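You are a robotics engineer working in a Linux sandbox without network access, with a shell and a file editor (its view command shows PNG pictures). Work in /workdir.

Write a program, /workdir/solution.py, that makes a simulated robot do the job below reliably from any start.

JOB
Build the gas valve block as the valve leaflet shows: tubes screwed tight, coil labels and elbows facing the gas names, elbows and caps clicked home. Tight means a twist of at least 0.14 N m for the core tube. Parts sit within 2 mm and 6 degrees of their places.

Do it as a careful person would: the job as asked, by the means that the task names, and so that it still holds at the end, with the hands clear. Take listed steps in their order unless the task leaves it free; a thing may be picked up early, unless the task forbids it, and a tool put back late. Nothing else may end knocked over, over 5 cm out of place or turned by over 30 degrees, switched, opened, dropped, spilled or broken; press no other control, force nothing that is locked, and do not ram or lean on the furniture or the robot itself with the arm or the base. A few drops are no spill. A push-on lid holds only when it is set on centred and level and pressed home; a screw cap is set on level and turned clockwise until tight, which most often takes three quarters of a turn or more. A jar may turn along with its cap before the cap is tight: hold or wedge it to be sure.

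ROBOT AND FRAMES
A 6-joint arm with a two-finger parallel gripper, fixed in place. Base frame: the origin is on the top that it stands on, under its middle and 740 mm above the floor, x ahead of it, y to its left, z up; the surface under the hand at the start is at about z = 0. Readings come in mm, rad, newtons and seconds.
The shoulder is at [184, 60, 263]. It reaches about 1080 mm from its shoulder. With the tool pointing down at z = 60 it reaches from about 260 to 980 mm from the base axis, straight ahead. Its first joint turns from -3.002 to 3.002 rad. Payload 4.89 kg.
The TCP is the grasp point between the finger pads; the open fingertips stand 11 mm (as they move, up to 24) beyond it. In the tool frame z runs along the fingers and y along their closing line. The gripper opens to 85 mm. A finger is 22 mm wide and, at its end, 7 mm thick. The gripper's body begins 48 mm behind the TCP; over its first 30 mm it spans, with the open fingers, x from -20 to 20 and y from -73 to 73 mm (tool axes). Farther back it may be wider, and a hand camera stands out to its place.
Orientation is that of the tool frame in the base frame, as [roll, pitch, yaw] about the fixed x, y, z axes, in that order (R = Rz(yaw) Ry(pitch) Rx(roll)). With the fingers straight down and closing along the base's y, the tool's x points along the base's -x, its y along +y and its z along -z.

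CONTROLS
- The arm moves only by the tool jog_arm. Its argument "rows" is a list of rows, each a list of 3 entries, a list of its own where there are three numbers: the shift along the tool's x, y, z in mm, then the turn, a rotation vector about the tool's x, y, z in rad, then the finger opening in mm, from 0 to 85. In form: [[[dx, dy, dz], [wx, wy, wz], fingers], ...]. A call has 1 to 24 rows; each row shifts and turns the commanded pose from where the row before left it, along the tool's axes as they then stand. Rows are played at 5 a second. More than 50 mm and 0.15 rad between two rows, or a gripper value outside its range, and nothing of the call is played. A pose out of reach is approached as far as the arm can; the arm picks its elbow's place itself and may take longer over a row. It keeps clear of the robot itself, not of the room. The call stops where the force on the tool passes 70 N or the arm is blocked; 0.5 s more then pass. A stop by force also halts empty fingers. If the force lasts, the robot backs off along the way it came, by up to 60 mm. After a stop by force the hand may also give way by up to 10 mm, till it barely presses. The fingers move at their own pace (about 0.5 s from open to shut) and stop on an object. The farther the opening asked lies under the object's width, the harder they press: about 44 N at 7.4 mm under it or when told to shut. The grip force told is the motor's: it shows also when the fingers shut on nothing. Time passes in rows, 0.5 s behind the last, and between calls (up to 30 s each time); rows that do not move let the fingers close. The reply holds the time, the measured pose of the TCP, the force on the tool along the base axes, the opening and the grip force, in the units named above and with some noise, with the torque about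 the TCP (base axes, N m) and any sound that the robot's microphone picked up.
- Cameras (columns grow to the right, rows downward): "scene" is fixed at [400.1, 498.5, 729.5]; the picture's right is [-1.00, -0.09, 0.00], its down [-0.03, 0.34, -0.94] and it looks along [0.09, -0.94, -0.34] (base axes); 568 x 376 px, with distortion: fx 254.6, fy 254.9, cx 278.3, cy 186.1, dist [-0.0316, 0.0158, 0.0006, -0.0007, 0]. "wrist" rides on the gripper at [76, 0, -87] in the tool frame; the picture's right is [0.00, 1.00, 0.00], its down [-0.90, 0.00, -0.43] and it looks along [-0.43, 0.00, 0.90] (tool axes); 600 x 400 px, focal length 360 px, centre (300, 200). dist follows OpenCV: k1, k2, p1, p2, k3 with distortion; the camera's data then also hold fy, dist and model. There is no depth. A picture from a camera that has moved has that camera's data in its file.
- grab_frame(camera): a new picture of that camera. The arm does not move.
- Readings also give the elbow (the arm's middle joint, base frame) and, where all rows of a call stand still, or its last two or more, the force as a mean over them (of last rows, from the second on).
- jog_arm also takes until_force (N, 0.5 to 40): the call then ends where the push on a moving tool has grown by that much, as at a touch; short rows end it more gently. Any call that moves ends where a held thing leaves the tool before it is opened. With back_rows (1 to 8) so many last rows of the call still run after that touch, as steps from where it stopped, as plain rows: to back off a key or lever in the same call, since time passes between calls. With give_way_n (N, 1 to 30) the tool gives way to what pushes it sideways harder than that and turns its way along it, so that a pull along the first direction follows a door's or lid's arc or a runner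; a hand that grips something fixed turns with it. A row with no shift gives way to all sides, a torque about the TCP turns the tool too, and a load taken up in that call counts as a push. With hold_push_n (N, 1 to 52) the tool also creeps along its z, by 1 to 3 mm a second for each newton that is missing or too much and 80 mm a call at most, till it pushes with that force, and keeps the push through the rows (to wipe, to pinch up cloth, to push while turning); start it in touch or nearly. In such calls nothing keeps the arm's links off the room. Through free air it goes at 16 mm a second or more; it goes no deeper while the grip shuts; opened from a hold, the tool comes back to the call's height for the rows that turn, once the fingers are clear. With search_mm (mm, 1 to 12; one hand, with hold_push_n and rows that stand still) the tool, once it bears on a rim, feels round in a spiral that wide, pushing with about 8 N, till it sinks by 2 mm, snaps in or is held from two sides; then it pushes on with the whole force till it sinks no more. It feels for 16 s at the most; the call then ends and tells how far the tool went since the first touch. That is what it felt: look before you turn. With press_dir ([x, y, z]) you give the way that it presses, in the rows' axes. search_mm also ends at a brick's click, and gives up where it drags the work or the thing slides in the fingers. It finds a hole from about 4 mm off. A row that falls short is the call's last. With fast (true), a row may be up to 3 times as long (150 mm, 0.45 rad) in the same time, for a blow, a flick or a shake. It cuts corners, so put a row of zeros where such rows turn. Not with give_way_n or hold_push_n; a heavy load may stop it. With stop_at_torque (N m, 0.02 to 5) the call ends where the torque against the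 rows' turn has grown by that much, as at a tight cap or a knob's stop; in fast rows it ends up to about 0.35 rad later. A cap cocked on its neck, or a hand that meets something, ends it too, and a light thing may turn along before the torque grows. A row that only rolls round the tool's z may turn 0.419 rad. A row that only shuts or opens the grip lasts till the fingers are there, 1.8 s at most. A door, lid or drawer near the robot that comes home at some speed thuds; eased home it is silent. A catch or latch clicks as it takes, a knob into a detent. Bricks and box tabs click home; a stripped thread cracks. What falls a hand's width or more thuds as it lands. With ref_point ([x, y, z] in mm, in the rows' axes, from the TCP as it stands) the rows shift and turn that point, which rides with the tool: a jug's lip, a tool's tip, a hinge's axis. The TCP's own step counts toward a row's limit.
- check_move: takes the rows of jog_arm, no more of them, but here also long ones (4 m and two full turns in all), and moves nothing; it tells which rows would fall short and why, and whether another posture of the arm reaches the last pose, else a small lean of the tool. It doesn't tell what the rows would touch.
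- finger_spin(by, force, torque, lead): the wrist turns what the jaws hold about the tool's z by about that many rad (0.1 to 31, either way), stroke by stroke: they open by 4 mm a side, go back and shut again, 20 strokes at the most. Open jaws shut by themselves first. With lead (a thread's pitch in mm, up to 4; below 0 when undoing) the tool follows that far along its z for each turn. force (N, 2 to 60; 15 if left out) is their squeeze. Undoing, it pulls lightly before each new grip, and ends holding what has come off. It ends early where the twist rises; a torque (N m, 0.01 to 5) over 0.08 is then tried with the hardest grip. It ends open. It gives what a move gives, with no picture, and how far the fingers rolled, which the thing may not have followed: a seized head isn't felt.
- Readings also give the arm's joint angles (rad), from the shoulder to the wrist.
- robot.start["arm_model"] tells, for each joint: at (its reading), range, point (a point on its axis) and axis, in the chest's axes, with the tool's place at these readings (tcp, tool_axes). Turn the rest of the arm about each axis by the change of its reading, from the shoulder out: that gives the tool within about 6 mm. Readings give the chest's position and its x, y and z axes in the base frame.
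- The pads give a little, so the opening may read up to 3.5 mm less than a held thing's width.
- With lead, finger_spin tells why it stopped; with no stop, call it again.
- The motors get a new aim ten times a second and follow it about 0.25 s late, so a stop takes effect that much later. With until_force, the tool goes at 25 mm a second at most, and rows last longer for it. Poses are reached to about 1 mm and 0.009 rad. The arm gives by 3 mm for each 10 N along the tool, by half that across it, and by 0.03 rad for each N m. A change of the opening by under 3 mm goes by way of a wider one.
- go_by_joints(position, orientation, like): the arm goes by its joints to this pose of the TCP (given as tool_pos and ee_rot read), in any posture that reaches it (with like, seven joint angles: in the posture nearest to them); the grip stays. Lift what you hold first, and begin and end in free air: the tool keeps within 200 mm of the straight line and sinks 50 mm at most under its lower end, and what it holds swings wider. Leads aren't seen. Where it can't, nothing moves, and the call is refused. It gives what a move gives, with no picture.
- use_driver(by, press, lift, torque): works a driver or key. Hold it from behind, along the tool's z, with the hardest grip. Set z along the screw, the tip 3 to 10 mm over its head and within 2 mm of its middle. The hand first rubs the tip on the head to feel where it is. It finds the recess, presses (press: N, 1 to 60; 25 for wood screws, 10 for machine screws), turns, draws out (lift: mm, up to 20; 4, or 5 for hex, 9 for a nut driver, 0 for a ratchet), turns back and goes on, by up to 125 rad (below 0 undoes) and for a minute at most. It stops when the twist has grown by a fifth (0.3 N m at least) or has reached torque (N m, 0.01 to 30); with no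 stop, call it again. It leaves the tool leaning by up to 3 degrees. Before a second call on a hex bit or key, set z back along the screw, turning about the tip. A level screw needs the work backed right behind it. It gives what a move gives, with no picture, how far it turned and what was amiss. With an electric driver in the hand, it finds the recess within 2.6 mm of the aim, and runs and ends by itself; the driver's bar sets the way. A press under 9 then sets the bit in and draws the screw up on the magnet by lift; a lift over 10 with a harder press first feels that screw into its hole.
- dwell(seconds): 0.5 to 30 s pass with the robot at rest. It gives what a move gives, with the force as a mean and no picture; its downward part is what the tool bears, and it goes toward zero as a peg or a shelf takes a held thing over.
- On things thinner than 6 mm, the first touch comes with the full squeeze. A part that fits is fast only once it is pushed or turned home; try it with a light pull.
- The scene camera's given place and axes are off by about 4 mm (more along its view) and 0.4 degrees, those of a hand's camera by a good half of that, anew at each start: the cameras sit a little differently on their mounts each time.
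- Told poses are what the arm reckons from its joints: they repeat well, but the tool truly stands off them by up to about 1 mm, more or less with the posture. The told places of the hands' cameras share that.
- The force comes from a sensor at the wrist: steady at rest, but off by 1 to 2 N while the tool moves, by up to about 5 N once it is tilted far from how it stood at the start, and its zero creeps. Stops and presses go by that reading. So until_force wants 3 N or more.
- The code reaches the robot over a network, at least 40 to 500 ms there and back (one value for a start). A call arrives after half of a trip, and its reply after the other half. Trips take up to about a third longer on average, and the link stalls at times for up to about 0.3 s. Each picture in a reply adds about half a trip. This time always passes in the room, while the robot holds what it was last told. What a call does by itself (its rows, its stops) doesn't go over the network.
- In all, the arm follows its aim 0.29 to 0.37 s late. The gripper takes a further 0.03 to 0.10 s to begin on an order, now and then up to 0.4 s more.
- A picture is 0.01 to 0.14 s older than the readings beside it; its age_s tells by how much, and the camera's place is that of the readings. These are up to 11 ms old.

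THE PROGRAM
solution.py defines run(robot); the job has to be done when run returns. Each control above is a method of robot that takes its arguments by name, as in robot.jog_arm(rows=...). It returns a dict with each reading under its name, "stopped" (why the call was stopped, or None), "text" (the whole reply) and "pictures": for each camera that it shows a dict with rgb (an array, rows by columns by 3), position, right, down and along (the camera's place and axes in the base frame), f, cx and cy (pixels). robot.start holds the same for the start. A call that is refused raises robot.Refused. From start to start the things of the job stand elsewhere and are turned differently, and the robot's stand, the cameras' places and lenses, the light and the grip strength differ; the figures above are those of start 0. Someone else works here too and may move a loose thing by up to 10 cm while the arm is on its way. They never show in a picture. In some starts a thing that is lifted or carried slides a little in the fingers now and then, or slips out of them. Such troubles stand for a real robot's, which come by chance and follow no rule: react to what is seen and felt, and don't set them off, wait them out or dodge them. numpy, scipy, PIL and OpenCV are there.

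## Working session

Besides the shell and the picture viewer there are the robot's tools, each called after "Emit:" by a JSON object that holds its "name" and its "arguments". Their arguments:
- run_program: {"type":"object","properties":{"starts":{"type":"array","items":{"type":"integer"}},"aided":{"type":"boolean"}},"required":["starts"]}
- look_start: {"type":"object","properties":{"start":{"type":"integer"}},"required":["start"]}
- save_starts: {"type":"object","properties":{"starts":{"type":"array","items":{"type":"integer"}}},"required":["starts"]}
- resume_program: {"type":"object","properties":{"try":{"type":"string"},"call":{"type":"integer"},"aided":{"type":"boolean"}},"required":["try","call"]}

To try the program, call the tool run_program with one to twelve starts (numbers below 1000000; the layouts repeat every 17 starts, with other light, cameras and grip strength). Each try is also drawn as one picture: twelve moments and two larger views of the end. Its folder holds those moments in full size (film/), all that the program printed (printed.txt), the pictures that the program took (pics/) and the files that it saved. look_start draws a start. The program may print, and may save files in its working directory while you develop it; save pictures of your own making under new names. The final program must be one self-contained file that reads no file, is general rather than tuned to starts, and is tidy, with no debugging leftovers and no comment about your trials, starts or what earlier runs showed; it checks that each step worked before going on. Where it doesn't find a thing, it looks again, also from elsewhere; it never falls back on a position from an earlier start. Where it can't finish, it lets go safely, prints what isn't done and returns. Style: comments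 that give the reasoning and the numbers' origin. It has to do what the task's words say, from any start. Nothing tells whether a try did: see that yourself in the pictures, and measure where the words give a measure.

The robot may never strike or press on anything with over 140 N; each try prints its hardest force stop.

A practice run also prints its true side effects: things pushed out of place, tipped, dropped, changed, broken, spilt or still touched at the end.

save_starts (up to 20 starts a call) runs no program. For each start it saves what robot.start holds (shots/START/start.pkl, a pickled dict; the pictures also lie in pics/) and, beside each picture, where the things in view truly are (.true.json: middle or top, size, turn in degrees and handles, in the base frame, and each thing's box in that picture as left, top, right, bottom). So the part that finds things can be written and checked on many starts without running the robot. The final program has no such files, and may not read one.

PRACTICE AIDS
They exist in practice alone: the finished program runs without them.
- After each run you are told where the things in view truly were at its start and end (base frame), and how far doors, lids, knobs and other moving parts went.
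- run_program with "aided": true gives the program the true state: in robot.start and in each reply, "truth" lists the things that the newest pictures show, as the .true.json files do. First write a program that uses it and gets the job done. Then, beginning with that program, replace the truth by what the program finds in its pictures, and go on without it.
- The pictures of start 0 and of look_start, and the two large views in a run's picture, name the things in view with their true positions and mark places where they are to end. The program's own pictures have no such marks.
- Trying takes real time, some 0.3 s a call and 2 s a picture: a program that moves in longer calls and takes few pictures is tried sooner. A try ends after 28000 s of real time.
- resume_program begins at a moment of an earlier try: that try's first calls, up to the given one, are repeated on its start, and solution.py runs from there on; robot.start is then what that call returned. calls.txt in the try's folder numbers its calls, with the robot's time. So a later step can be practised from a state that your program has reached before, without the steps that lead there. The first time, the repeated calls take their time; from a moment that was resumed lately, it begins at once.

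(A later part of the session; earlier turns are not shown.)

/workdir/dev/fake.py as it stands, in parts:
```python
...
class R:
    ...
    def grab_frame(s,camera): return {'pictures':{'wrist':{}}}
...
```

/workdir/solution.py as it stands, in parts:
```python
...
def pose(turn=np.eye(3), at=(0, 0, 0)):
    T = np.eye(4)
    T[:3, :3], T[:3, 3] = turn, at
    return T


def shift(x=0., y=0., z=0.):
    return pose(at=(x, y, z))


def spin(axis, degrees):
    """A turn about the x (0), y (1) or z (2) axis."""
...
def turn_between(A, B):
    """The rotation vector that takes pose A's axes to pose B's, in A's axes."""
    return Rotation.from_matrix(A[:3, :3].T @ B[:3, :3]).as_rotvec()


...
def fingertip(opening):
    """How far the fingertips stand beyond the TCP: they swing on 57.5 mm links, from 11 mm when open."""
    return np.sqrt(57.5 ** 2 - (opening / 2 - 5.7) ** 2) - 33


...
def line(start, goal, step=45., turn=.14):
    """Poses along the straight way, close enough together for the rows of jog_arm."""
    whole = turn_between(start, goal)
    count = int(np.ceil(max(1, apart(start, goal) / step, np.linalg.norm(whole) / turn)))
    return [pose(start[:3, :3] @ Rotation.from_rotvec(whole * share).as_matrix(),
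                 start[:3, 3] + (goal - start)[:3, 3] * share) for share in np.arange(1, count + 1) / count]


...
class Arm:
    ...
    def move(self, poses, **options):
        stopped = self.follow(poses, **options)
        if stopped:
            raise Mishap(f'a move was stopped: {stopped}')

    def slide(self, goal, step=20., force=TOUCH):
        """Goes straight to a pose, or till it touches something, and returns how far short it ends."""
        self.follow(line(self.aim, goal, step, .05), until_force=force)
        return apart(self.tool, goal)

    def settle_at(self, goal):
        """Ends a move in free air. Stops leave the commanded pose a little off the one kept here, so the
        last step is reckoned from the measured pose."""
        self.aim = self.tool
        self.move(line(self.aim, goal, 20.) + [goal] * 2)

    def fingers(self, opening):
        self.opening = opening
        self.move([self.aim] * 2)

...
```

View /workdir/runs/040_start234/film.png

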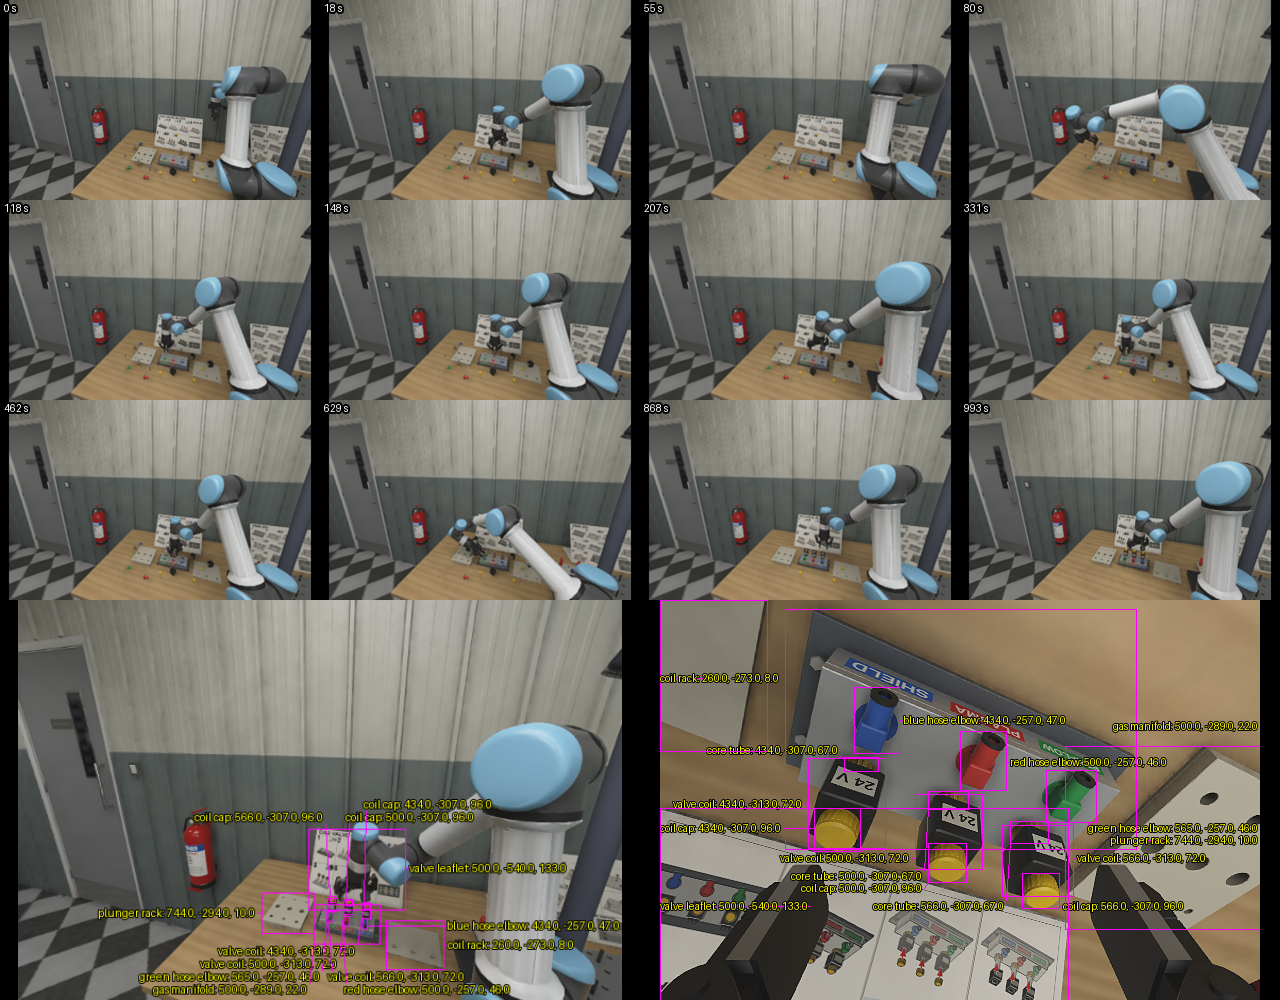

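```bash
cd /workdir; sed -n 1580,1700p solution.py
```

```text
    """A step did not go as planned."""


MOST_ROWS = 24
THINNEST = 4.  # mm: the opening reads more on any part, be it only an elbow's stem
TOUCH = 6.  # N: clear of the force reading's error while moving, and too little to shift a part in the fingers


class Arm:
    def __init__(self, robot):
        self.robot, self.reading = robot, robot.start
        self.aim, self.opening = self.tool, 85.
        self.held, self.held_width, self.clicked = None, 0., False

    @property
    def tool(self):
        return pose(Rotation.from_euler('xyz', self.reading['ee_rot']).as_matrix(), self.reading['tool_pos'])

    @property
    def width(self):
        return max(0., self.reading['width'])

    def rows(self, poses):
        return [[apply(inverse(a), b[:3, 3]).tolist(), turn_between(a, b).tolist(), float(self.opening)]
                for a, b in zip([self.aim, *poses], poses)]

    def call(self, control, **arguments):
        """Runs one of the robot's controls and returns why it stopped, if it did."""
        try:
            self.reading = control(**arguments)
        except self.robot.Refused as refusal:
            raise Mishap(f'a move was refused: {refusal}')
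        self.aim, heard = self.tool, str(self.reading.get('heard'))
        if 'snap' in heard or 'pop' in heard:
            self.clicked = heard.rfind('snap') > heard.rfind('pop')
        if self.held and (self.width < self.held_width - 5 or 'left the tool' in str(self.reading['stopped'])):
            held, self.held = self.held, None
            # If the loss has not stopped this move it stops the next, so that is made one that does not matter.
            self.follow([self.aim @ shift(z=-1), self.aim])
            if self.width < THINNEST:
                raise Mishap('the part slipped out')
            self.held, self.held_width = held, self.width
            raise Mishap('the part has turned in the fingers')
        if 'leant on' in self.reading['text']:
            raise Mishap('the arm touched something')
        return self.reading['stopped']

    def follow(self, poses, **options):
        """Plays the poses as rows and returns why it stopped, if it did."""
        for first in range(0, len(poses), MOST_ROWS):
            some = poses[first:first + MOST_ROWS]
            stopped = self.call(self.robot.jog_arm, rows=self.rows(some), **options)
            if stopped:
                return stopped
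            self.aim = some[-1]
        return None

    def move(self, poses, **options):
        stopped = self.follow(poses, **options)
        if stopped:
            raise Mishap(f'a move was stopped: {stopped}')

    def slide(self, goal, step=20., force=TOUCH):
        """Goes straight to a pose, or till it touches something, and returns how far short it ends."""
        self.follow(line(self.aim, goal, step, .05), until_force=force)
        return apart(self.tool, goal)

    def settle_at(self, goal):
        """Ends a move in free air. Stops leave the commanded pose a little off the one kept here, so the
        last step is reckoned from the measured pose."""
        self.aim = self.tool
        self.move(line(self.aim, goal, 20.) + [goal] * 2)

    def fingers(self, opening):
        self.opening = opening
        self.move([self.aim] * 2)

    def can_follow(self, poses):
        some = poses[::-int(np.ceil(len(poses) / MOST_ROWS))][::-1]
        try:
            return 'would fall short' not in self.robot.check_move(rows=self.rows(some))
        except self.robot.Refused:
            return False

    def travel(self, bodies, goal, opening=None):
        """Goes round the bodies to a pose, with the narrower of the old and the new opening on the way."""
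        width = self.width if self.held else min(self.opening, opening)
        for path in routes(bodies, self.aim, goal, width, self.held):
            if self.can_follow(path):
                self.opening = 0. if self.held else width
                self.move(path)
                self.opening = 0. if self.held else opening
                self.settle_at(goal)
                return True
        return False

    def feel(self):
        """Feels round for the hole, pressing straight down."""
        self.follow([self.aim] * 3, hold_push_n=10, search_mm=3, press_dir=(-self.tool[2, :3]).tolist())
        self.aim = self.tool

    def press(self, force):
        """Presses down from up to 8 mm above till it bears this force; the arm gives by 0.3 mm a newton."""
        self.slide(shift(z=-8 - .3 * force) @ self.aim, 1.5, force)

    def back_off(self, distance=HOVER):
        """Draws back along the fingers, but not to the end of the arm's reach."""
        way = (self.aim @ shift(z=-back) for back in np.arange(5, distance + 1, 5))
        way = list(itertools.takewhile(lambda tool: clearance([], tool, 0, strict=False) > 0, way))
        if way:
            self.slide(way[-1], force=15)


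# ---------------------------------------------------------------------------------------------
# The job
# ---------------------------------------------------------------------------------------------

# The leaflet's steps, each as (kind, station).
STAGES = [[(kind or ELBOWS[station], station) for station in STATIONS] for kind in (PLUNGER, TUBE, None, COIL, CAP)]
COVERED_BY = {PLUNGER: TUBE, TUBE: COIL}
CLICKS = (CAP, *ELBOWS.values())
```

```bash
cd /workdir; sed -n 1700,2164p solution.py
```

```text
CLICKS = (CAP, *ELBOWS.values())
# From 370 mm a picture spans 600 x 400 mm, so these points (block's frame) show each place about twice or more.
SURVEY = [(x, 110) for x in range(-450, 451, 180)] + [(x, -160) for x in range(450, -451, -180)]
WIDE = (5, 4, 3, 3, 2, 2, 1.5, 1.5)  # reaches (px) of a fit that may start some millimetres off
TWIST = .22  # N m: well over the 0.14 asked, for the wrist's reading is noisy
PITCH, THREAD = 1.5, 3.  # mm that a tube sinks in one turn, and till it is tight
TRIES = 20  # moves for one part; an awkward one takes three even when all goes well


class Job:
    def __init__(self, robot):
        self.robot, self.arm, self.world = robot, Arm(robot), None
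        self.wood, self.correction = None, np.zeros(6)
        self.done = {}

    # --- looking ---

    def frame(self, camera='wrist'):
        return self.robot.grab_frame(camera=camera)['pictures'][camera]

    def look(self):
        return Look(self.frame(), self.arm.tool, self.arm.width, self.wood, self.correction)

    def travel(self, goal, opening=None):
        if not self.arm.travel(self.world.bodies(), goal, opening):
            raise Mishap('there is no clear way')

    def view(self, point, distance, azimuths, slant):
        """Looks at a point of the block's frame from those of the azimuths to which the camera can get."""
        looks = []
        for azimuth in azimuths:
            options = views(self.world, apply(self.world.block.pose, point), distance, azimuth, slant, self.arm.aim)
            if any(self.arm.travel(self.world.bodies(), tool, 85.) for tool in itertools.islice(options, 5)):
                looks.append(self.look())
        return looks

    def find_block(self):
        """Spots the block from afar and measures it from five sides, which also calibrates the hand camera."""
        start = self.arm.aim
        # 360 mm is well over the leaflets. If the arm hides the block, it draws in and swings aside.
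        drawn_in = lifted(shift(*-.25 * start[:2, 3]) @ start, 450, 0)
        for lookout in (lifted(start, 360, 0), drawn_in, spin(2, 30) @ drawn_in, spin(2, -30) @ drawn_in):
            self.arm.move(line(self.arm.aim, lookout) + [lookout] * 2)
            for camera in ('scene', 'wrist'):
                clarity, block = spot_block([Picture(self.frame(camera))])
                if clarity < .1:
                    continue
                self.world = World(block)
                looks = self.view((0, 0, BLOCK_TOP), 240, (-90, 0, -45, -135, 180), 25)
                if len(looks) < 3:
                    continue
                block, correction, share = calibrate(spot_block(looks[:2])[1], looks, self.correction)
                if share > .75:
                    self.world, self.correction = World(block), correction
                    self.wood = np.median([look.wood for look in looks], 0)
                    return looks
        raise Mishap('the valve block was not found')

    def survey(self, distance=370, slant=0):
        return [look for x, y in SURVEY for look in self.view((x, y, 0), distance, [-90], slant)]

    def get_to_know(self):
        looks = self.find_block()
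        overview = self.survey()
        block, self.correction, _ = calibrate(self.world.block.pose, looks + overview, self.correction)
        self.world.move_block(block)
        self.world.map_bench(overview)
        for kind in STOCK:
            for part in self.world.lying(kind, overview, on_block=False):
                self.world.loose += [part] * self.world.is_new(part)
        self.hunt(overview)

    def blind_spots(self, looks):
        """More looks at the places that fewer than two of these show, such as under the robot's plate."""
        more, world = [], self.world
        foot = world.block.local(np.zeros(3))
        for x, y in itertools.product(range(-480, 481, 60), range(-300, 241, 60)):
            point = apply(world.block.pose, (x, y, 20))
            if (len(world.showing(point, looks + more)) < 2
                    and not any(body.holds(point[None])[0] for body in (STAND, world.leaflet, world.clutter))):
                more += self.view((x, y, 20), 300, [np.degrees(np.arctan2(y - foot[1], x - foot[0]))], 40)
        return more

    def hunt(self, looks, surveyed=True):
        """Searches the looks, and then looks farther and farther, till all the parts are accounted for."""
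        world = self.world
        rounds = [list] if surveyed else [list, self.survey]
        for more in (*rounds, lambda: self.blind_spots(looks), lambda: self.survey(300, 25)):
            if not any(map(world.lacking, STOCK)):
                return
            fresh = more()
            world.recheck(fresh, world.loose)
            looks += fresh
            if world.lacking(PLUNGER):
                world.blank_known(looks)
                for part in world.cocked(looks):
                    world.loose += [part] * world.is_new(part)
            for find, kind in itertools.product((world.lying, world.fallen), STOCK):
                if world.lacking(kind):
                    world.blank_known(looks)
                    for part in find(kind, looks)[:world.lacking(kind) + 2]:
                        looks += self.confirm(part) if world.is_new(part) else []
        self.look_at_seats()
        # If no other turns up, a part that was doubted is real after all.
        doubted, world.doubted = world.doubted, []
        for part in doubted:
            world.loose += [Part(part.kind, part.pose)] * world.is_new(part)

    def confirm(self, part):
        """Looks at what seems to be a part from close by, and takes it as one if that bears it out."""
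        world = self.world
        looks = self.view(world.block.local(part.middle), 220, (-90, 30, 150), 30)
        shown = world.showing(part.middle, looks)
        if len(shown) > 1:
            part = world.best_twin(world.settle(part.kind, part.pose, shown), shown)
        if part.borne_out() and world.is_new(part):
            world.loose.append(part)
        return looks

    def front_view(self):
        return self.view((0, 0, 60), 240, (-115, -65), 40)

    def look_at_seats(self, margin=0.):
        """A missing part may have dropped into its place, where a search would overlook it. Returns the looks."""
        world = self.world
        looks = self.front_view() if any(map(world.lacking, STOCK)) else []
        for kind, station in itertools.chain(*STAGES):
            seat = seat_for(world, kind, station)
            part = Part(kind, seat.poses[0])
            taken = any(other.kind is kind and is_in(other, seat) for other in world.loose + world.fitted)
            if looks and world.lacking(kind) and not taken and self.sight_seated(part, looks, margin):
                world.loose.append(part)
        return looks

    def sight_block(self, looks, held=()):
        """Refits the block from close by, which takes out the arm's error in this posture."""
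        world = self.world
        others = [*world.around(world.block.pose[:3, 3], world.block, 150), *held]
        at = fit(BLOCK_MARKS, world.block.pose, looks, LEVEL, others, WIDE)
        if not any(matched(BLOCK_MARKS, at, look, others) > .5 for look in looks):
            raise Mishap('the block is not where it was')
        world.move_block(at)

    def follow_block(self):
        """Makes sure of the block, which may have been moved. Returns the looks."""
        world, before = self.world, self.world.block.pose
        looks = self.view((0, 0, BLOCK_TOP), 330, (-90, -45), 12)
        for moved in (False, True) if looks else ():
            if moved:
                world.move_block(fit(BLOCK_MARKS, spot_block(looks)[1], looks, reaches=(8, 6, *WIDE)))
            with suppress(Mishap):
                self.sight_block(looks)
                return looks
        world.move_block(before)
        return looks

    def sight_held(self, look, gripped, doubtful):
        """Refits the part in the fingers from its pose as gripped, and returns it in the base frame.

        One view tells a slide downward only poorly from a shift across the fingers. So a slide is believed only
        if it is plain to see, or if the shift would be more than the 2 mm that a pick leaves; and a swing between
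        the pads only once the part has failed to go in."""
        kind, tool = gripped.kind, self.arm.tool
        x, y, z = np.c_[tool[:3, :3].T, np.zeros((3, 3))]
        pads = shift(z=fingertip(self.arm.width) - 5)

        def refit(drops, swings, *motions):
            starts = (shift(z=-drop) @ tool @ pads @ spin(1, swing) @ inverse(pads) @ gripped.pose
                      for drop in drops for swing in swings)
            return max((rated(kind, fit(kind.shape, at, [look], np.array(motions), (), WIDE), [look]) for at in starts),
                       key=lambda part: part.score)

        seen, slid = refit([0], [0], x, y), refit(range(0, 25, 4), [0], FREE[2], y)
        shifted = abs((inverse(tool) @ seen.pose - gripped.pose)[0, 3]) > 2.2
        if slid.edges > .45 and slid.score > seen.score * (1 if shifted or doubtful else 1.5):
            seen = slid
        if doubtful:
            seen = clearly_best([seen, refit((-6, 0, 6), range(-24, 25, 12), x, y, z, np.roll(y, 3))])
        self.arm.held = Part(kind, inverse(tool) @ seen.pose) if seen.edges > .35 else gripped
        return Part(kind, tool @ self.arm.held.pose)

    def sight_seated(self, part, looks, margin=0.):
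        """Refits how a part stands in its hole, from two looks also its exact yaw; False if it is not seen there.

        The margin is an extra share of its edges that must show."""
        kind, others = part.kind, self.world.around(part.middle, part)
        if kind is PLUNGER:
            # Steel on the grey block can show as little as a fifth of its edges, too few to fit to;
            # an empty bore shows under a tenth of them.
            ways = [part.pose] + [part.pose @ kind.overturned] * (len(looks) > 1)
            seen = max((rated(kind, at, looks, others) for at in ways), key=lambda way: way.score)
            there = seen.edges > .15 + margin
        else:
            motions = FREE[[2, 5] if len(looks) > 1 and not kind.is_round else [2]]
            starts = (part.pose @ spin(2, yaw) for yaw in range(0, 360, 360 if kind.is_round else 90))
            fits = [rated(kind, fit(part.shape, at, looks, motions, others, WIDE), looks, others) for at in starts]
            # One look cannot tell a rise from the play in the hole, so what 2 mm of play explain is taken as that.
            level = rated(kind, fit(part.shape, part.pose, looks, FREE[:2], others, WIDE), looks, others)
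            if len(looks) == 1 and apart(level.pose, part.pose) < 2:
                fits.insert(0, Part(kind, part.pose, level.score, level.edges, level.colour))
            seen = clearly_best(fits)
            there = seen.edges > .4 + margin and seen.colour > .3
        if there:
            part.pose = upright_or_not(kind, seen.pose, looks)
        return there

    # --- handling ---

    def approach(self, part, move):
        """Goes up to the part, sights it and returns the pick's pose, put right by what was seen."""
        arm, world = self.arm, self.world
        grip = inverse(part.pose) @ move.pick
        self.travel(move.pick @ shift(z=-HOVER), move.opening)
        look = self.look()
        if world.on_block(part):
            self.sight_block([look])
        if world.recheck([look], [part]):
            raise Mishap('the part is not where it was')
        tool = part.pose @ grip
        if np.linalg.norm(turn_between(tool, move.pick)) > .25 or joints_for(tool) is None:
            raise Mishap('the part lies otherwise than it seemed')
        arm.settle_at(tool @ shift(z=-HOVER))
        return tool

    def pick(self, part, move, squarely):
        """Grips the part, if need be just as planned, and returns the tool's pose there."""
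        arm, tool = self.arm, self.approach(part, move)
        if arm.slide(tool) > 2.5:
            raise Mishap('the fingers met something')
        arm.fingers(0.)
        # The pads give by up to 3.5 mm. A part pinched askew reads wider, or rolls round to half the width.
        least, most = (move.width - 3.5, move.width + 4) if squarely else (.45 * move.width, move.opening - 3)
        if not least < arm.width < most:
            arm.fingers(move.opening)
            raise Mishap('the part is not between the fingers')
        # The pads centre and square the part; the rest of the arm's error stays in the grip.
        error = np.r_[apply(inverse(arm.tool), tool[:3, 3]), turn_between(arm.tool, tool)] * [1, 0, 1, 0, 1, 0]
        arm.held = Part(part.kind, nudged(pose(), error) @ move.held)
        arm.held_width, arm.clicked = arm.width, part.clicked
        self.world.loose.remove(part)
        return tool

    def insert(self, at, entry):
        """Takes the held part to a pose in the block, given in the block's frame."""
        arm, world, gripped = self.arm, self.world, self.arm.held

        def goal(up):
            return shift(z=up) @ world.block.pose @ at @ inverse(arm.held.pose)

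        def height():
            return (arm.tool - goal(0))[2, 3]

        self.travel(goal(entry + 15))
        for attempt in range(3):
            look = self.look()
            self.sight_block([look], [self.sight_held(look, gripped, attempt > 0)])
            arm.slide(goal(entry + 5), 4.)
            if height() < entry + 7:
                arm.settle_at(goal(entry + 5))
                arm.slide(goal(0), 2.5)
                # A touch well above the hole's rim is something else, and is not to be rubbed on.
                if 2.5 < height() < entry + 3:
                    arm.feel()
                if height() < max(3, entry / 4):
                    return
            arm.move(line(arm.aim, shift(z=entry + 15 - height()) @ arm.aim, 10.))
            arm.settle_at(goal(entry + 15))
        raise Mishap('the part does not go in')

    def set_down(self, way):
        """Sets the held part down along these poses."""
        self.travel(way[0])
        for tool in way[1:]:
            self.arm.slide(tool, 4.)

    def let_go(self):
        """Opens, backs off and returns the part as it should now stand."""
        arm = self.arm
        part = Part(arm.held.kind, arm.tool @ arm.held.pose)
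        part.clicked, arm.held = arm.clicked, None
        self.world.loose.append(part)
        arm.fingers(arm.width + LET_GO)
        arm.back_off()
        return part

    def carry(self, part, move, target, home):
        """Takes a part to the target, which is its seat if home, and checks that it stands there."""
        arm, world = self.arm, self.world
        at = move.place @ move.held
        in_block = inverse(world.block.pose) @ at
        tool = self.pick(part, move, squarely=target.entry > 0)
        way = [step @ tool for step in move.way_out]
        try:
            turning = is_in(part, target) and swivel(world, part, tool, at, move.width)
            if turning:
                arm.move(turning)
                arm.slide(shift(z=(at - arm.aim @ arm.held.pose)[2, 3]) @ arm.aim, 2.5)
            else:
                arm.move([stage for a, b in zip([arm.aim, *way], way) for stage in line(a, b, 10.)])
                if target.entry:
                    self.insert(in_block, target.entry)
                else:
                    self.set_down([shift(z=up) @ at @ inverse(arm.held.pose) for up in (25, 0)])
            if home and part.kind in CLICKS and not arm.clicked:
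                arm.press(24)
        except Mishap:
            if arm.held:
                self.set_down(way[::-1] + [tool])
                self.let_go()
            raise
        part = self.let_go()
        if target.entry:
            part.pose = world.block.pose @ in_block
            there = self.sight_seated(part, [self.look()])
        else:
            part.pose = shift(z=-apply(part.pose, part.kind.skin)[:, 2].min()) @ part.pose
            there = not world.recheck([self.look()], [part])
        if not there:
            raise Mishap('the part does not stand where it was put')

    def over(self, part, height, opening):
        """Goes over a part in the block with the fingers straight down; returns the pose that has the
        fingertips at a height in the part's frame."""
        tool = upright_hand(self.world, part, height, opening)
        if tool is None:
            raise Mishap('the part cannot be reached from above')
        grip = inverse(self.world.block.pose) @ tool
        self.travel(shift(z=HOVER) @ tool, opening)
        self.sight_block([self.look()])
        self.arm.settle_at(shift(z=HOVER) @ self.world.block.pose @ grip)
        return self.world.block.pose @ grip

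    def screw_tight(self, tube, seat):
        """Turns the tube by its nut; that takes about 23 rad of the fingers' roll."""
        arm = self.arm
        to_go = np.clip(THREAD + (tube.pose - seat.poses[0])[2, 3], 0, THREAD)
        tube.pose = seat.poses[0] @ shift(z=to_go - THREAD)
        grip = self.over(tube, 10.5, 38)
        if arm.slide(grip) > 2.5:
            raise Mishap('the fingers met something')
        stops = (arm.call(self.robot.finger_spin, by=12, lead=PITCH, torque=TWIST, force=20) for _ in range(4))
        twisted = 'twist' in next(filter(None, stops), '')
        sunk = (grip - arm.tool)[2, 3]
        if twisted and sunk < to_go - 2:
            # A twist that comes too soon means that the tube is cocked, so it is eased for another try.
            arm.call(self.robot.finger_spin, by=-4, lead=-PITCH, force=40)
            twisted = False
        arm.fingers(38.)
        arm.back_off()
        if not twisted:
            raise Mishap('the tube does not get tight')
        tube.pose = tube.pose @ shift(z=-to_go)

    def click_home(self, part, seat):
        """Presses on the part's top with the shut fingertips, twice as hard as a click takes."""
        arm = self.arm
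        part.pose = shift(z=(seat.poses[0] - part.pose)[2, 3]) @ part.pose
        top = self.over(part, part.hull.high[2], 0)
        arm.slide(shift(z=6) @ top)
        arm.press(30)
        missed = abs((arm.tool - top)[2, 3]) > 3
        arm.back_off()
        if missed:
            raise Mishap('the part could not be pressed home')
        part.clicked = True

    # --- the steps ---

    def fill(self, kind, station):
        """Fits a part of this kind at the station, trying other ways as things go wrong."""
        world, tried, stuck = self.world, [], 0
        for _ in range(TRIES):
            seat = seat_for(world, kind, station)
            part = next((part for part in world.loose if part.kind is kind and sits_right(part, seat)), None)
            try:
                if part is None:
                    plan = fresh_plan(plans(world, kind, seat, self.arm.aim), tried)
                    stuck = 0 if plan else stuck + 1
                    if not plan:
                        raise Mishap('no such part is in reach')
                    part, move, target = plan
                    tried.append(move.pick)
                    self.carry(part, move, target, target is seat)
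                    continue
                if kind is TUBE:
                    self.screw_tight(part, seat)
                elif kind in CLICKS and not part.clicked:
                    self.click_home(part, seat)
                world.loose.remove(part)
                world.fitted.append(part)
                self.done[kind, station] = part
                return
            except Mishap as mishap:
                print(f'{kind.name}, {station} station: {mishap}')
                if stuck > 2:
                    break
                if part in world.loose:
                    world.miss(part)
                self.recover()
        raise Mishap(f'the {kind.name} of the {station} station could not be fitted')

    def come_free(self):
        """Sets down what the hand may still hold, and draws it back."""
        arm = self.arm
        if arm.held:
            arm.slide(shift(z=-arm.aim[2, 3]) @ arm.aim, 4.)
            self.let_go()
        elif self.world and clearance(self.world.bodies(), arm.aim, arm.width) < FAR:
            arm.back_off()

    def recover(self):
        """Looks anew at the block and at the place where something went wrong."""
        x, y, _ = self.world.block.local(self.arm.aim[:3, 3])
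        with suppress(Mishap):
            self.come_free()
            looks = self.view((x, y, max(self.world.floors(self.arm.aim[:3, 3])) + 10), 300, (-90, -10, -170), 25)
            from_above = self.follow_block()
            self.world.recheck(looks, self.world.loose)
            self.hunt(looks + from_above + self.look_at_seats(margin=.15), surveyed=False)

    def inspect(self):
        """Looks at the fitted parts from the front. Those that are amiss count as loose again, or as missing."""
        world, looks = self.world, self.front_view()
        try:
            self.sight_block(looks)
        except Mishap:
            self.follow_block()
            return
        for (kind, station), part in list(self.done.items()):
            if (COVERED_BY.get(kind), station) in self.done:
                continue
            seat, there = seat_for(world, kind, station), self.sight_seated(part, looks)
            unscrewed = kind is TUBE and (part.pose - seat.poses[0])[2, 3] > -THREAD / 2
            if not there or unscrewed or not sits_right(part, seat):
                print(f'{kind.name}, {station} station: it does not sit right')
                del self.done[kind, station]
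                world.fitted.remove(part)
                world.loose += [part] if there else []

    def build(self):
        self.get_to_know()
        steps = []
        for stage in STAGES:
            steps += stage
            for _ in range(4):
                for step in steps:
                    if step not in self.done:
                        self.fill(*step)
                self.inspect()
                if len(self.done) == len(steps):
                    break
            else:
                raise Mishap('a part cannot be made to sit right')


def run(robot):
    job = Job(robot)
    try:
        job.build()
    except Exception as trouble:  # whatever it is, the hand has to let go and the rest has to be told
        print(f'Stopped: {trouble}.')
        with suppress(Mishap):
            job.come_free()
    left = [f'{kind.name} ({station})' for kind, station in itertools.chain(*STAGES) if (kind, station) not in job.done]
    print('Not done: ' + ', '.join(left) if left else 'The valve block is built.')
```

```bash
cd /workdir; cat dev/resume.py | head -60; tail -5 runs/040_start234/calls.txt; f=$(ls shots/*/pics/*wrist.true.json | head -1); head -c 700 $f; echo; grep -n "ELBOWS = " -B32 -A6 solution.py | cut -c1-150
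```

```text
# dev: continue from a state dump, after some sabotage (STATE and sabotage are defined in the file that follows)
def _resume(self):
    w, done, s = load_state(STATE); self.world, self.done, self.wood, self.correction = w, done, s['wood'], s['correction']
    self.arm.opening = s['opening']
    sabotage(self)
Job.get_to_know = _resume
_inspect = Job.inspect
def _build(self):
    self.get_to_know(); steps = []
    for k, stage in enumerate(STAGES[:LAST + 1]):
        steps += stage
        if all(step in self.done for step in steps): continue
        for _ in range(4):
            for step in steps:
                if step not in self.done: self.fill(*step)
            self.inspect()
            if len(self.done) == len(steps): break
        else: raise Mishap('a part cannot be made to sit right')
Job.build = _build
def lay(job, part, rest, up=0, spot=None):
    w = job.world; spot = free_spot(w, part) if spot is None else spot
    poses = [shift(*spot + up * UP) @ spin(2, yaw) @ rest @ spin(2, t) for yaw in range(0, 360, 30) for t in range(0, 360, 45 if part.kind.is_round else 360)]
    tg = Target([p for p in poses if handy(w, part, p)], 0., 0.)
    job.carry(part, plan_moves(w, part, tg, job.arm.aim)[0], tg, False); return w.loose[-1]
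def drop_at(job, part, at):
    w = job.world; tg = Target(turned_copies(part.kind, w.block.pose @ at), 0., 0.)
    m = plan_moves(w, part, tg, job.arm.aim)[0]; tool = job.pick(part, m, True); job.arm.move(line(tool, shift(z=55) @ tool)); job.travel(m.place)
    job.arm.held = None; job.arm.fingers(job.arm.width + 8); job.arm.fingers(0.); job.recover()
436 988.5 s grab_frame
437 989.0 s check_move
438 991.3 s jog_arm
439 992.7 s jog_arm
440 992.9 s grab_frame
{"time_s": 0.0, "things": [{"name": "valve plunger", "centre": [592.0, -388.0, 20.0], "size": [12.0, 12.0, 40.0], "yaw": -146.0, "tilt": 0, "foot_top_z": [0.0, 40.0], "box": [316, 250, 328, 276]}, {"name": "valve coil", "centre": [207.0, -434.0, 17.0], "size": [32.0, 47.0, 34.0], "yaw": -89.0, "tilt": 0, "foot_top_z": [0.0, 34.0]}, {"name": "valve plunger", "centre": [899.0, -345.0, 20.0], "size": [12.0, 12.0, 40.0], "yaw": -48.0, "tilt": 0, "foot_top_z": [0.0, 40.0]}, {"name": "valve coil", "centre": [289.0, -306.0, 22.0], "size": [32.0, 47.0, 34.0], "yaw": 153.0, "tilt": 0, "foot_top_z": [5.0, 39.0]}, {"name": "valve plunger", "centre": [763.0, -166.0, 20.0], "size": [12.0, 12.0, 40.0], "y
376-            np.argmin([solid.distance(self.skin) - .001 * k for k, solid in enumerate(shape)], 0)]
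377-        self.middle = self.skin[self.colours == colour].mean(0)
378-        self.rests = [self.laid(turn) for turn in rests]
379-        self.overturned = shift(z=shape[0].high[2]) @ spin(1, 180)
380-
381-    def laid(self, turn):
382-        """The pose with these axes that stands on z = 0 with its middle over the origin."""
383-        x, y, _ = turn[:3, :3] @ self.middle
384-        return pose(turn[:3, :3], (-x, -y, -(self.skin @ turn[2, :3]).min()))
385-
386-
387-def elbow_kind(colour):
388-    """The origin is where the hose's axis (along -y) meets the stem's (along -z)."""
389-    shape = (Round(3.9, -23, -9, 'steel'), Round(7, -22, -7, colour, axis=1), Round(7.5, -24.5, -22, 'dark', axis=1),
390-             Box((-8, -8, -10), (8, 8, 8), colour, 1.5))
391-    rests = [spin(1, 90), spin(1, -90), spin(0, 37), spin(0, -90), spin(0, 90), spin(0, 180)]
392-    return Kind(colour + ' elbow', shape, colour, rests, [spin(1, angle) for angle in (90, 180, 270)])
393-
394-
395-PLUNGER = Kind('plunger', (Round(5.95, 1.7, 40, 'steel', (0, 1.3)), Round(5.7, 0, 1.7, 'dark')), 'steel',
396-               [pose(), spin(0, 90), spin(0, 180)], [shift(z=40) @ spin(0, 180)], True)
397-TUBE = Kind('core tube', (Round(9.3, 0, 6.8, 'yellow'), Round(14.05, 6.8, 18.6, 'yellow'),
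398-                          Round(8.5, 18.6, 51.7, 'steel', (0, 1.3)), Round(4.5, 51.7, 60, 'steel', (0, 1)),
399-                          Round(6.3, 0, 0, 'hole')), 'yellow', [pose(), spin(0, 99.5)], [], True)
400-CAP = Kind('cap', (Round(11.1, 0, 12.5, 'yellow', (0, 1.3)), Round(5, 0, 0, 'hole')), 'yellow',
401-           [pose(), spin(0, 90), spin(0, 180)], [shift(z=12.5) @ spin(0, 180)], True)
402-COIL = Kind('coil', (Box((-16, -18, 0), (16, 18, 34), 'dark', 1.5), Box((-10.5, 17, 5), (10.5, 21, 29), 'dark'),
403-                     *(Box((x - .6, 21, 14.5), (x + .6, 29, 20.5), 'yellow') for x in (-6.9, 0, 6.9)),
404-                     Box((-12, -18.05, 8.5), (12, -18, 25.5), 'light'),
405-                     Round(9.5, 0, 0, 'hole'), Round(9.5, 34, 34, 'hole')),
406-            'dark', [pose(), spin(1, 180), spin(1, 90), spin(1, -90), spin(0, 90), spin(0, -53), spin(0, -127)],
407-            [shift(z=17) @ pose(turn) @ shift(z=-17) for turn in Rotation.create_group('O').as_matrix()])
408:ELBOWS = {colour: elbow_kind(colour) for colour in STATIONS}
409-STOCK = {COIL: 3, **{kind: 1 for kind in ELBOWS.values()}, TUBE: 3, CAP: 3, PLUNGER: 3}
410-
411-
412-class Part(Body):
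413-    """A part at a pose, with the score and the shares of its edges and colour that the pictures bore out."""
414-
```

```bash
cd /workdir; grep -h -i -E "snap|pop" runs/03[3-7]_*/log.txt | cut -c1-260 | head -12; grep -n "def upright_hand" -A22 solution.py; grep -n "^def fingertip" -A6 solution.py; grep -n "^def line" -A12 solution.py
```

```text
      #578 t1259 jog 11 {'until_force': 24} -> [-64.9 -34.1  75.8] F[-1.8 -1.1 -0.1] w16.0 stopped in row 11: FORCE snap
        #612 t1326 jog 3 {'hold_push_n': 10, 'search_mm': 3, 'press_dir': [0.7082385430506252, 0.0011243702838592273, 0.7059723096049821]} -> [  8.2 -41.8  69.6] F[-2.4  1.5  0.9] w32.3 stopped in row 3: it sank and bears again, or is held from two sides snap
      #623 t1349 jog 9  -> [  0.5 -29.4  79.8] F[-1.3 -0.8 -1.5] w16.0  pop
      #625 t1353 jog 11 {'until_force': 24} -> [  0.7 -29.7  78.1] F[-0.2 -0.7 -0.4] w16.0 stopped in row 10: FORCE snap
        #644 t1387 jog 3 {'hold_push_n': 10, 'search_mm': 3, 'press_dir': [-0.0, 0.0035926458613059846, 0.9999935464270333]} -> [ 66.7 -22.5  76.8] F[-0.2 -0.1  0. ] w16.0 stopped in row 3: it sank and bears again, or is held from two sides snap
      #734 t1555 jog 11 {'until_force': 24} -> [-66.   19.5 116.7] F[-0.2 -0.3  0.1] w22.1 stopped in row 10: FORCE snap
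        #753 t1587 jog 3 {'hold_push_n': 10, 'search_mm': 3, 'press_dir': [-0.0069999428334733904, 0.001592613896649706, 0.9999742318586534]} -> [  0.3  19.7 117.8] F[ 0.3 -0.2  0.9] w22.1 stopped in row 3: it sank and bears again, or is held from two sides sn
      #772 t1618 jog 11 {'until_force': 24} -> [ 66.2  20.4 116.6] F[ 0.4 -0.1  1. ] w21.8 stopped in row 10: FORCE snap
      #243 t617 jog 11 {'until_force': 24} -> [-65.8 -44.3  68.2] F[ 2.2 -0.9  4.4] w16.0 stopped in row 9: FORCE snap
      #290 t710 jog 11 {'until_force': 24} -> [  0.3 -29.   77.8] F[-0.4  0.9  1.9] w16.0 stopped in row 10: FORCE snap
        #308 t740 jog 8 {'until_force': 6.0} -> [ 65.9 -13.8  79. ] F[-1.9  0.7 -2. ] w16.0 stopped in row 8: FORCE snap
      #471 t967 jog 11 {'until_force': 24} -> [-65.1  20.3 116.4] F[-0.3  0.6  2.7] w22.0 stopped in row 10: FORCE snap
1526:def upright_hand(world, part, height, opening):
1527-    """The best pose with the fingers straight down and their tips at a height over a part's origin; None if none."""
1528-    tips = pose(world.block.pose[:3, :3], part.pose[:3, 3] + (height + fingertip(opening)) * UP)
1529-    tools = [tips @ spin(2, yaw) @ spin(0, 180) for yaw in range(0, 360, 15)]
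1530-    costs = [crowding(world.bodies(part), [(shift(z=up) @ tool, opening) for up in (0, HOVER)]) for tool in tools]
1531-    options = [(cost + .2 * abs(joints_for(tool)[5]), tool) for cost, tool in zip(costs, tools) if cost < np.inf]
1532-    return min(options, key=lambda option: option[0])[1] if options else None
1533-
1534-
1535-def plans(world, kind, seat, start):
1536-    """What could be done next to fill a seat, as (part, move, target), the best first."""
1537-    parts = [part for part in world.loose if part.kind is kind]
1538-    parts.sort(key=lambda part: apart(part.pose, seat.poses[0]))
1539-    # One that has fallen on the block would be in the way of the others.
1540-    parts = [part for part in parts if is_in(part, seat)] or [part for part in parts if world.on_block(part)] or parts
1541-    options = []
1542-    for part in parts:
1543-        options += [(part, move, seat) for move in direct_moves(world, part, seat, start)[:3]]
1544-        if options and options[-1][1].cost < 4:
1545-            break
1546-    yield from sorted(options, key=lambda option: option[1].cost)
1547-    for part in parts:
1548-        if kind in ELBOWS.values():
287:def fingertip(opening):
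288-    """How far the fingertips stand beyond the TCP: they swing on 57.5 mm links, from 11 mm when open."""
289-    return np.sqrt(57.5 ** 2 - (opening / 2 - 5.7) ** 2) - 33
290-
291-
292-PAD_HALF = 11.  # half a finger's width
293-HAND_BODY = (Box((-20, -45, -105), (20, 45, -48)), Round(40, -150, -78), Box((-56, -20, -128), (-30, 20, -88)),
1157:def line(start, goal, step=45., turn=.14):
1158-    """Poses along the straight way, close enough together for the rows of jog_arm."""
1159-    whole = turn_between(start, goal)
1160-    count = int(np.ceil(max(1, apart(start, goal) / step, np.linalg.norm(whole) / turn)))
1161-    return [pose(start[:3, :3] @ Rotation.from_rotvec(whole * share).as_matrix(),
1162-                 start[:3, 3] + (goal - start)[:3, 3] * share) for share in np.arange(1, count + 1) / count]
1163-
1164-
1165-def joint_path(stops):
1166-    """Poses that join the stops by even turns of the joints, three to a row; None if one is out of reach."""
1167-    joints = [joints_for(stop) for stop in stops]
1168-    if any(q is None for q in joints):
1169-        return None
```

```bash
cd /workdir; cp solution.py /tmp/solution_final.py; grep -n finger_spin runs/040_start234/calls.txt; cat > /tmp/probe_pull.py <<'EOF'

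def run(robot):
    arm = Arm(robot)
    def show(tag):
        r = arm.reading
        print(tag, np.round(r['tool_pos'], 1), 'F', np.round(r['force'], 1), 'w', r['width'], r.get('heard'), r['stopped'])
    show('start')
    up = shift(z=max(0, 220 - arm.aim[2, 3])) @ arm.aim
    arm.move(line(arm.aim, up))
    for name, x in (('blue', 434.), ('red', 500.)):
        tools = [pose(at=(x, -263, 47 + fingertip(16))) @ spin(2, yaw) @ spin(0, 180) for yaw in (90, -90)]
        tool = min(tools, key=lambda t: np.linalg.norm(turn_between(arm.aim, t)))
        arm.opening = 34.
        high = shift(z=110) @ tool
        arm.move(line(arm.aim, high)); arm.settle_at(high)
        arm.slide(tool); show(name + ' down')
        arm.fingers(0.); arm.move([arm.aim] * 3); show(name + ' gripped')
        for k in range(5):
            arm.move([shift(z=.6) @ arm.aim] * 4); show(name + f' pull {.6 * (k + 1):.1f} mm')
        arm.move([shift(z=-3) @ arm.aim] * 3); show(name + ' back')
        arm.fingers(34.)
        arm.move(line(arm.aim, high))
    robot.grab_frame(camera='wrist')
EOF
cat /tmp/solution_final.py /tmp/probe_pull.py > solution.py
```

```text
160:160 285.5 s finger_spin
161:161 331.3 s finger_spin
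188:188 417.9 s finger_spin
189:189 462.0 s finger_spin
216:216 551.7 s finger_spin
217:217 595.5 s finger_spin
```

Emit:
{"name": "resume_program", "arguments": {"try": "runs/040_start234", "call": 440}}

```text
start 234: the program ran to its end; ended at 1042 s after 28 calls; force stops 0; side effects: none; picture: runs/041_start234/film.png
truly, at the start (base frame, mm): valve plunger middle [897.0, -238.0, 20.0], turned -66.0 degrees; valve coil middle [225.0, -333.0, 22.0], turned 112.0 degrees; valve plunger middle [617.0, -173.0, 20.0], turned -36.0 degrees; valve coil middle [356.0, -390.0, 17.0], turned 154.0 degrees; valve plunger middle [654.0, -173.0, 20.0], turned 157.0 degrees; valve coil middle [485.0, -188.0, 17.0], turned 56.0 degrees; core tube middle [751.0, -188.0, 30.0], turned 80.0 degrees; coil cap middle [346.0, -168.0, 6.0], turned -138.0 degrees; green hose elbow middle [816.0, -143.0, 8.0], turned -156.0 degrees; core tube middle [864.0, -349.0, 30.0], turned 178.0 degrees; coil cap middle [574.0, -164.0, 6.0], turned 164.0 degrees; red hose elbow middle [659.0, -106.0, 8.0], turned -146.0 degrees; core tube middle [455.0, -408.0, 30.0], turned -138.0 degrees; coil cap middle [288.0, -284.0, 11.0], turned 57.0 degrees; blue hose elbow middle [836.0, -421.0, 9.0], turned 95.0 degrees; valve leaflet middle [500.0, -540.0, 133.0], turned 180.0 degrees
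truly, at the end (base frame, mm): valve coil middle [434.0, -313.0, 72.0], turned -180.0 degrees; valve coil middle [500.0, -313.0, 72.0], turned 180.0 degrees; valve coil middle [566.0, -313.0, 72.0], turned -180.0 degrees; core tube middle [500.0, -307.0, 67.0], turned 61.0 degrees; coil cap middle [500.0, -307.0, 96.0], turned -136.0 degrees; green hose elbow middle [565.0, -257.0, 46.0], turned -179.0 degrees; core tube middle [434.0, -307.0, 67.0], turned 165.0 degrees; coil cap middle [566.0, -307.0, 96.0], turned 150.0 degrees; red hose elbow middle [500.0, -257.0, 47.0], turned -180.0 degrees; core tube middle [566.0, -307.0, 67.0], turned -113.0 degrees; coil cap middle [434.0, -307.0, 96.0], turned 77.0 degrees; blue hose elbow middle [434.0, -257.0, 47.0], turned 180.0 degrees; gas manifold middle [500.0, -289.0, 22.0], turned 180.0 degrees; valve leaflet middle [500.0, -540.0, 133.0], turned 180.0 degrees; coil rack middle [260.0, -273.0, 8.0], turned 176.0 degrees; plunger rack middle [744.0, -294.0, 10.0], turned 179.0 degrees
start [ 475.  -235.1  178.6] F [ 0.7  1.1 -0.2] w 85.2 None None
blue down [ 433.8 -263.4   71.4] F [ 1.  -0.4  0.4] w 34.4 None None
blue gripped [ 433.8 -263.5   71.4] F [ 0.3 -0.4  0.9] w 15.9 None None
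blue pull 0.6 mm [ 433.6 -263.5   72.3] F [ 0.8 -0.6 -0.4] w 15.9 None None
blue pull 1.2 mm [ 433.6 -263.4   72.2] F [ 0.9 -0.4  0.1] w 15.9 None None
blue pull 1.8 mm [ 433.9 -263.5   73.2] F [ 0.5 -0.4 -0.5] w 15.9 None None
blue pull 2.4 mm [ 433.9 -263.5   74.2] F [ 1.   0.  -0.7] w 15.9 None None
blue pull 3.0 mm [ 433.9 -263.5   74.2] F [ 1.   0.2 -0.5] w 15.9 None None
blue back [ 433.8 -263.5   71.3] F [ 0.8 -0.2  0.5] w 15.9 None None
red down [ 499.9 -263.4   72.1] F [ 0.8 -0.1  0.3] w 33.5 None None
red gripped [ 499.9 -263.3   72.2] F [0.4 0.  0.2] w 15.9 None None
red pull 0.6 mm [ 499.9 -263.3   72.2] F [0.9 0.  0.3] w 15.9 None None
red pull 1.2 mm [ 499.9 -263.3   72.2] F [ 0.9 -0.3 -3.1] w 15.9 None None
red pull 1.8 mm [ 499.9 -263.3   72.2] F [ 0.8 -0.3 -3.3] w 15.9 None None
red pull 2.4 mm [ 499.9 -263.3   72.2] F [ 0.8 -0.5 -6.3] w 15.9 None None
red pull 3.0 mm [ 500.  -263.2   74.9] F [ 0.9 -0.2 -0.6] w 15.9 pop None
red back [ 500.  -263.6   73. ] F [0.4 0.4 2.5] w 15.9 None None
```

```bash
cd /workdir; cp /tmp/solution_final.py solution.py; grep -n "^STATIONS" solution.py; awk 'NR>=218 && NR<=320 {printf "%s %s %s | ", $1, $2, substr($4,1,5)}' runs/040_start234/calls.txt; echo; ls runs/040_start234/pics | tr '\n' ' ' | cut -c1-2600; echo; cat runs/040_start234/pics/$(ls runs/040_start234/pics | grep json | sed -n 45p)
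```

```text
352:STATIONS = {'green': -66., 'red': 0., 'blue': 66.}
218 596.8 jog_a | 219 600.0 jog_a | 220 600.3 check | 221 603.4 jog_a | 222 604.9 jog_a | 223 605.1 grab_ | 224 605.5 check | 225 607.7 jog_a | 226 609.2 jog_a | 227 609.4 grab_ | 228 610.9 check | 229 613.7 jog_a | 230 615.2 jog_a | 231 615.4 grab_ | 232 617.0 jog_a | 233 620.3 jog_a | 234 622.4 jog_a | 235 624.5 jog_a | 236 624.9 check | 237 629.4 jog_a | 238 630.9 jog_a | 239 631.1 grab_ | 240 632.7 jog_a | 241 634.2 jog_a | 242 637.0 jog_a | 243 638.5 jog_a | 244 641.8 jog_a | 245 642.0 grab_ | 246 643.7 check | 247 649.4 jog_a | 248 651.2 jog_a | 249 652.7 jog_a | 250 652.9 grab_ | 251 654.5 jog_a | 252 657.8 jog_a | 253 659.2 jog_a | 254 661.3 jog_a | 255 662.0 check | 256 667.0 jog_a | 257 668.5 jog_a | 258 668.7 grab_ | 259 670.4 jog_a | 260 671.8 jog_a | 261 674.3 jog_a | 262 676.7 jog_a | 263 678.2 jog_a | 264 681.5 jog_a | 265 681.7 grab_ | 266 687.6 check | 267 691.5 jog_a | 268 693.0 jog_a | 269 693.2 grab_ | 270 694.8 jog_a | 271 698.1 jog_a | 272 699.5 jog_a | 273 701.8 jog_a | 274 702.6 check | 275 707.2 jog_a | 276 708.7 jog_a | 277 708.9 grab_ | 278 710.6 jog_a | 279 712.1 jog_a | 280 713.8 jog_a | 281 716.8 jog_a | 282 718.5 jog_a | 283 721.7 jog_a | 284 722.0 grab_ | 285 722.9 check | 286 725.6 jog_a | 287 727.1 jog_a | 288 727.3 grab_ | 289 729.0 jog_a | 290 732.2 jog_a | 291 733.7 jog_a | 292 735.8 jog_a | 293 736.2 check | 294 741.2 jog_a | 295 742.7 jog_a | 296 742.9 grab_ | 297 744.6 jog_a | 298 746.1 jog_a | 299 748.6 jog_a | 300 750.0 jog_a | 301 753.3 jog_a | 302 753.5 grab_ | 303 754.1 check | 304 759.8 jog_a | 305 761.2 jog_a | 306 762.7 jog_a | 307 762.9 grab_ | 308 763.4 check | 309 765.6 jog_a | 310 767.1 jog_a | 311 767.3 grab_ | 312 771.3 check | 313 773.1 jog_a | 314 774.6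 jog_a | 315 774.8 grab_ | 316 776.6 jog_a | 317 779.8 jog_a | 318 781.9 jog_a | 319 784.0 jog_a | 320 784.7 check | 
000_scene.json 000_scene.png 000_wrist.json 000_wrist.png 002_scene.json 002_scene.png 007_wrist.json 007_wrist.png 012_wrist.json 012_wrist.png 017_wrist.json 017_wrist.png 022_wrist.json 022_wrist.png 026_wrist.json 026_wrist.png 031_wrist.json 031_wrist.png 036_wrist.json 036_wrist.png 041_wrist.json 041_wrist.png 046_wrist.json 046_wrist.png 050_wrist.json 050_wrist.png 055_wrist.json 055_wrist.png 060_wrist.json 060_wrist.png 065_wrist.json 065_wrist.png 069_wrist.json 069_wrist.png 074_wrist.json 074_wrist.png 079_wrist.json 079_wrist.png 083_wrist.json 083_wrist.png 088_wrist.json 088_wrist.png 098_wrist.json 098_wrist.png 107_wrist.json 107_wrist.png 112_wrist.json 112_wrist.png 121_wrist.json 121_wrist.png 130_wrist.json 130_wrist.png 135_wrist.json 135_wrist.png 144_wrist.json 144_wrist.png 151_wrist.json 151_wrist.png 157_wrist.json 157_wrist.png 161_wrist.json 161_wrist.png 166_wrist.json 166_wrist.png 175_wrist.json 175_wrist.png 182_wrist.json 182_wrist.png 186_wrist.json 186_wrist.png 198_wrist.json 198_wrist.png 207_wrist.json 207_wrist.png 214_wrist.json 214_wrist.png 218_wrist.json 218_wrist.png 230_wrist.json 230_wrist.png 239_wrist.json 239_wrist.png 245_wrist.json 245_wrist.png 249_wrist.json 249_wrist.png 261_wrist.json 261_wrist.png 265_wrist.json 265_wrist.png 269_wrist.json 269_wrist.png 278_wrist.json 278_wrist.png 284_wrist.json 284_wrist.png 289_wrist.json 289_wrist.png 298_wrist.json 298_wrist.png 305_wrist.json 305_wrist.png 309_wrist.json 309_wrist.png 318_wrist.json 318_wrist.png 325_wrist.json 325_wrist.png 329_wrist.json 329_wrist.png 338_wrist.json 338_wrist.png 344_wrist.json 344_wrist.png 349_wrist.json 349_wrist.png 353_wrist.json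 353_wrist.png 357_wrist.json 357_wrist.png 366_wrist.json 366_wrist.png 372_wrist.json 372_wrist.png 376_wrist.json 376_wrist.png 384_wrist.json 384_wrist.png 391_wrist.json 391_wrist.png 395_wrist.json 395_wrist.png 403_wrist.json 403_wrist.png 409_wrist.json 409_wrist.png 415_wrist.json 415_wrist.png 419_wrist.json 419_wrist.png 423_wrist.json 423_wrist.png 431_wrist.json 431_wrist.png 439_wrist.json 439_wrist.png 443_wrist.json 443_wrist.png 451_wrist.json 451_wrist.png 458_wrist.json 458_wrist.png 462_wrist.json 462_wrist.png 471_wrist.json 471_wrist.png 479_wrist.json 479_wrist.png 483_wrist.json 483_wrist.png 487_wrist.json 487_wrist.png 

{"position": [434.4, -149.9, 244.2], "right": [0.906, 0.4232, 0.0018], "down": [0.3233, -0.6948, 0.6425], "along": [0.2731, -0.5816, -0.7663], "f": 360.4, "cx": 300.0, "cy": 200.0, "age_s": 0.108}
```

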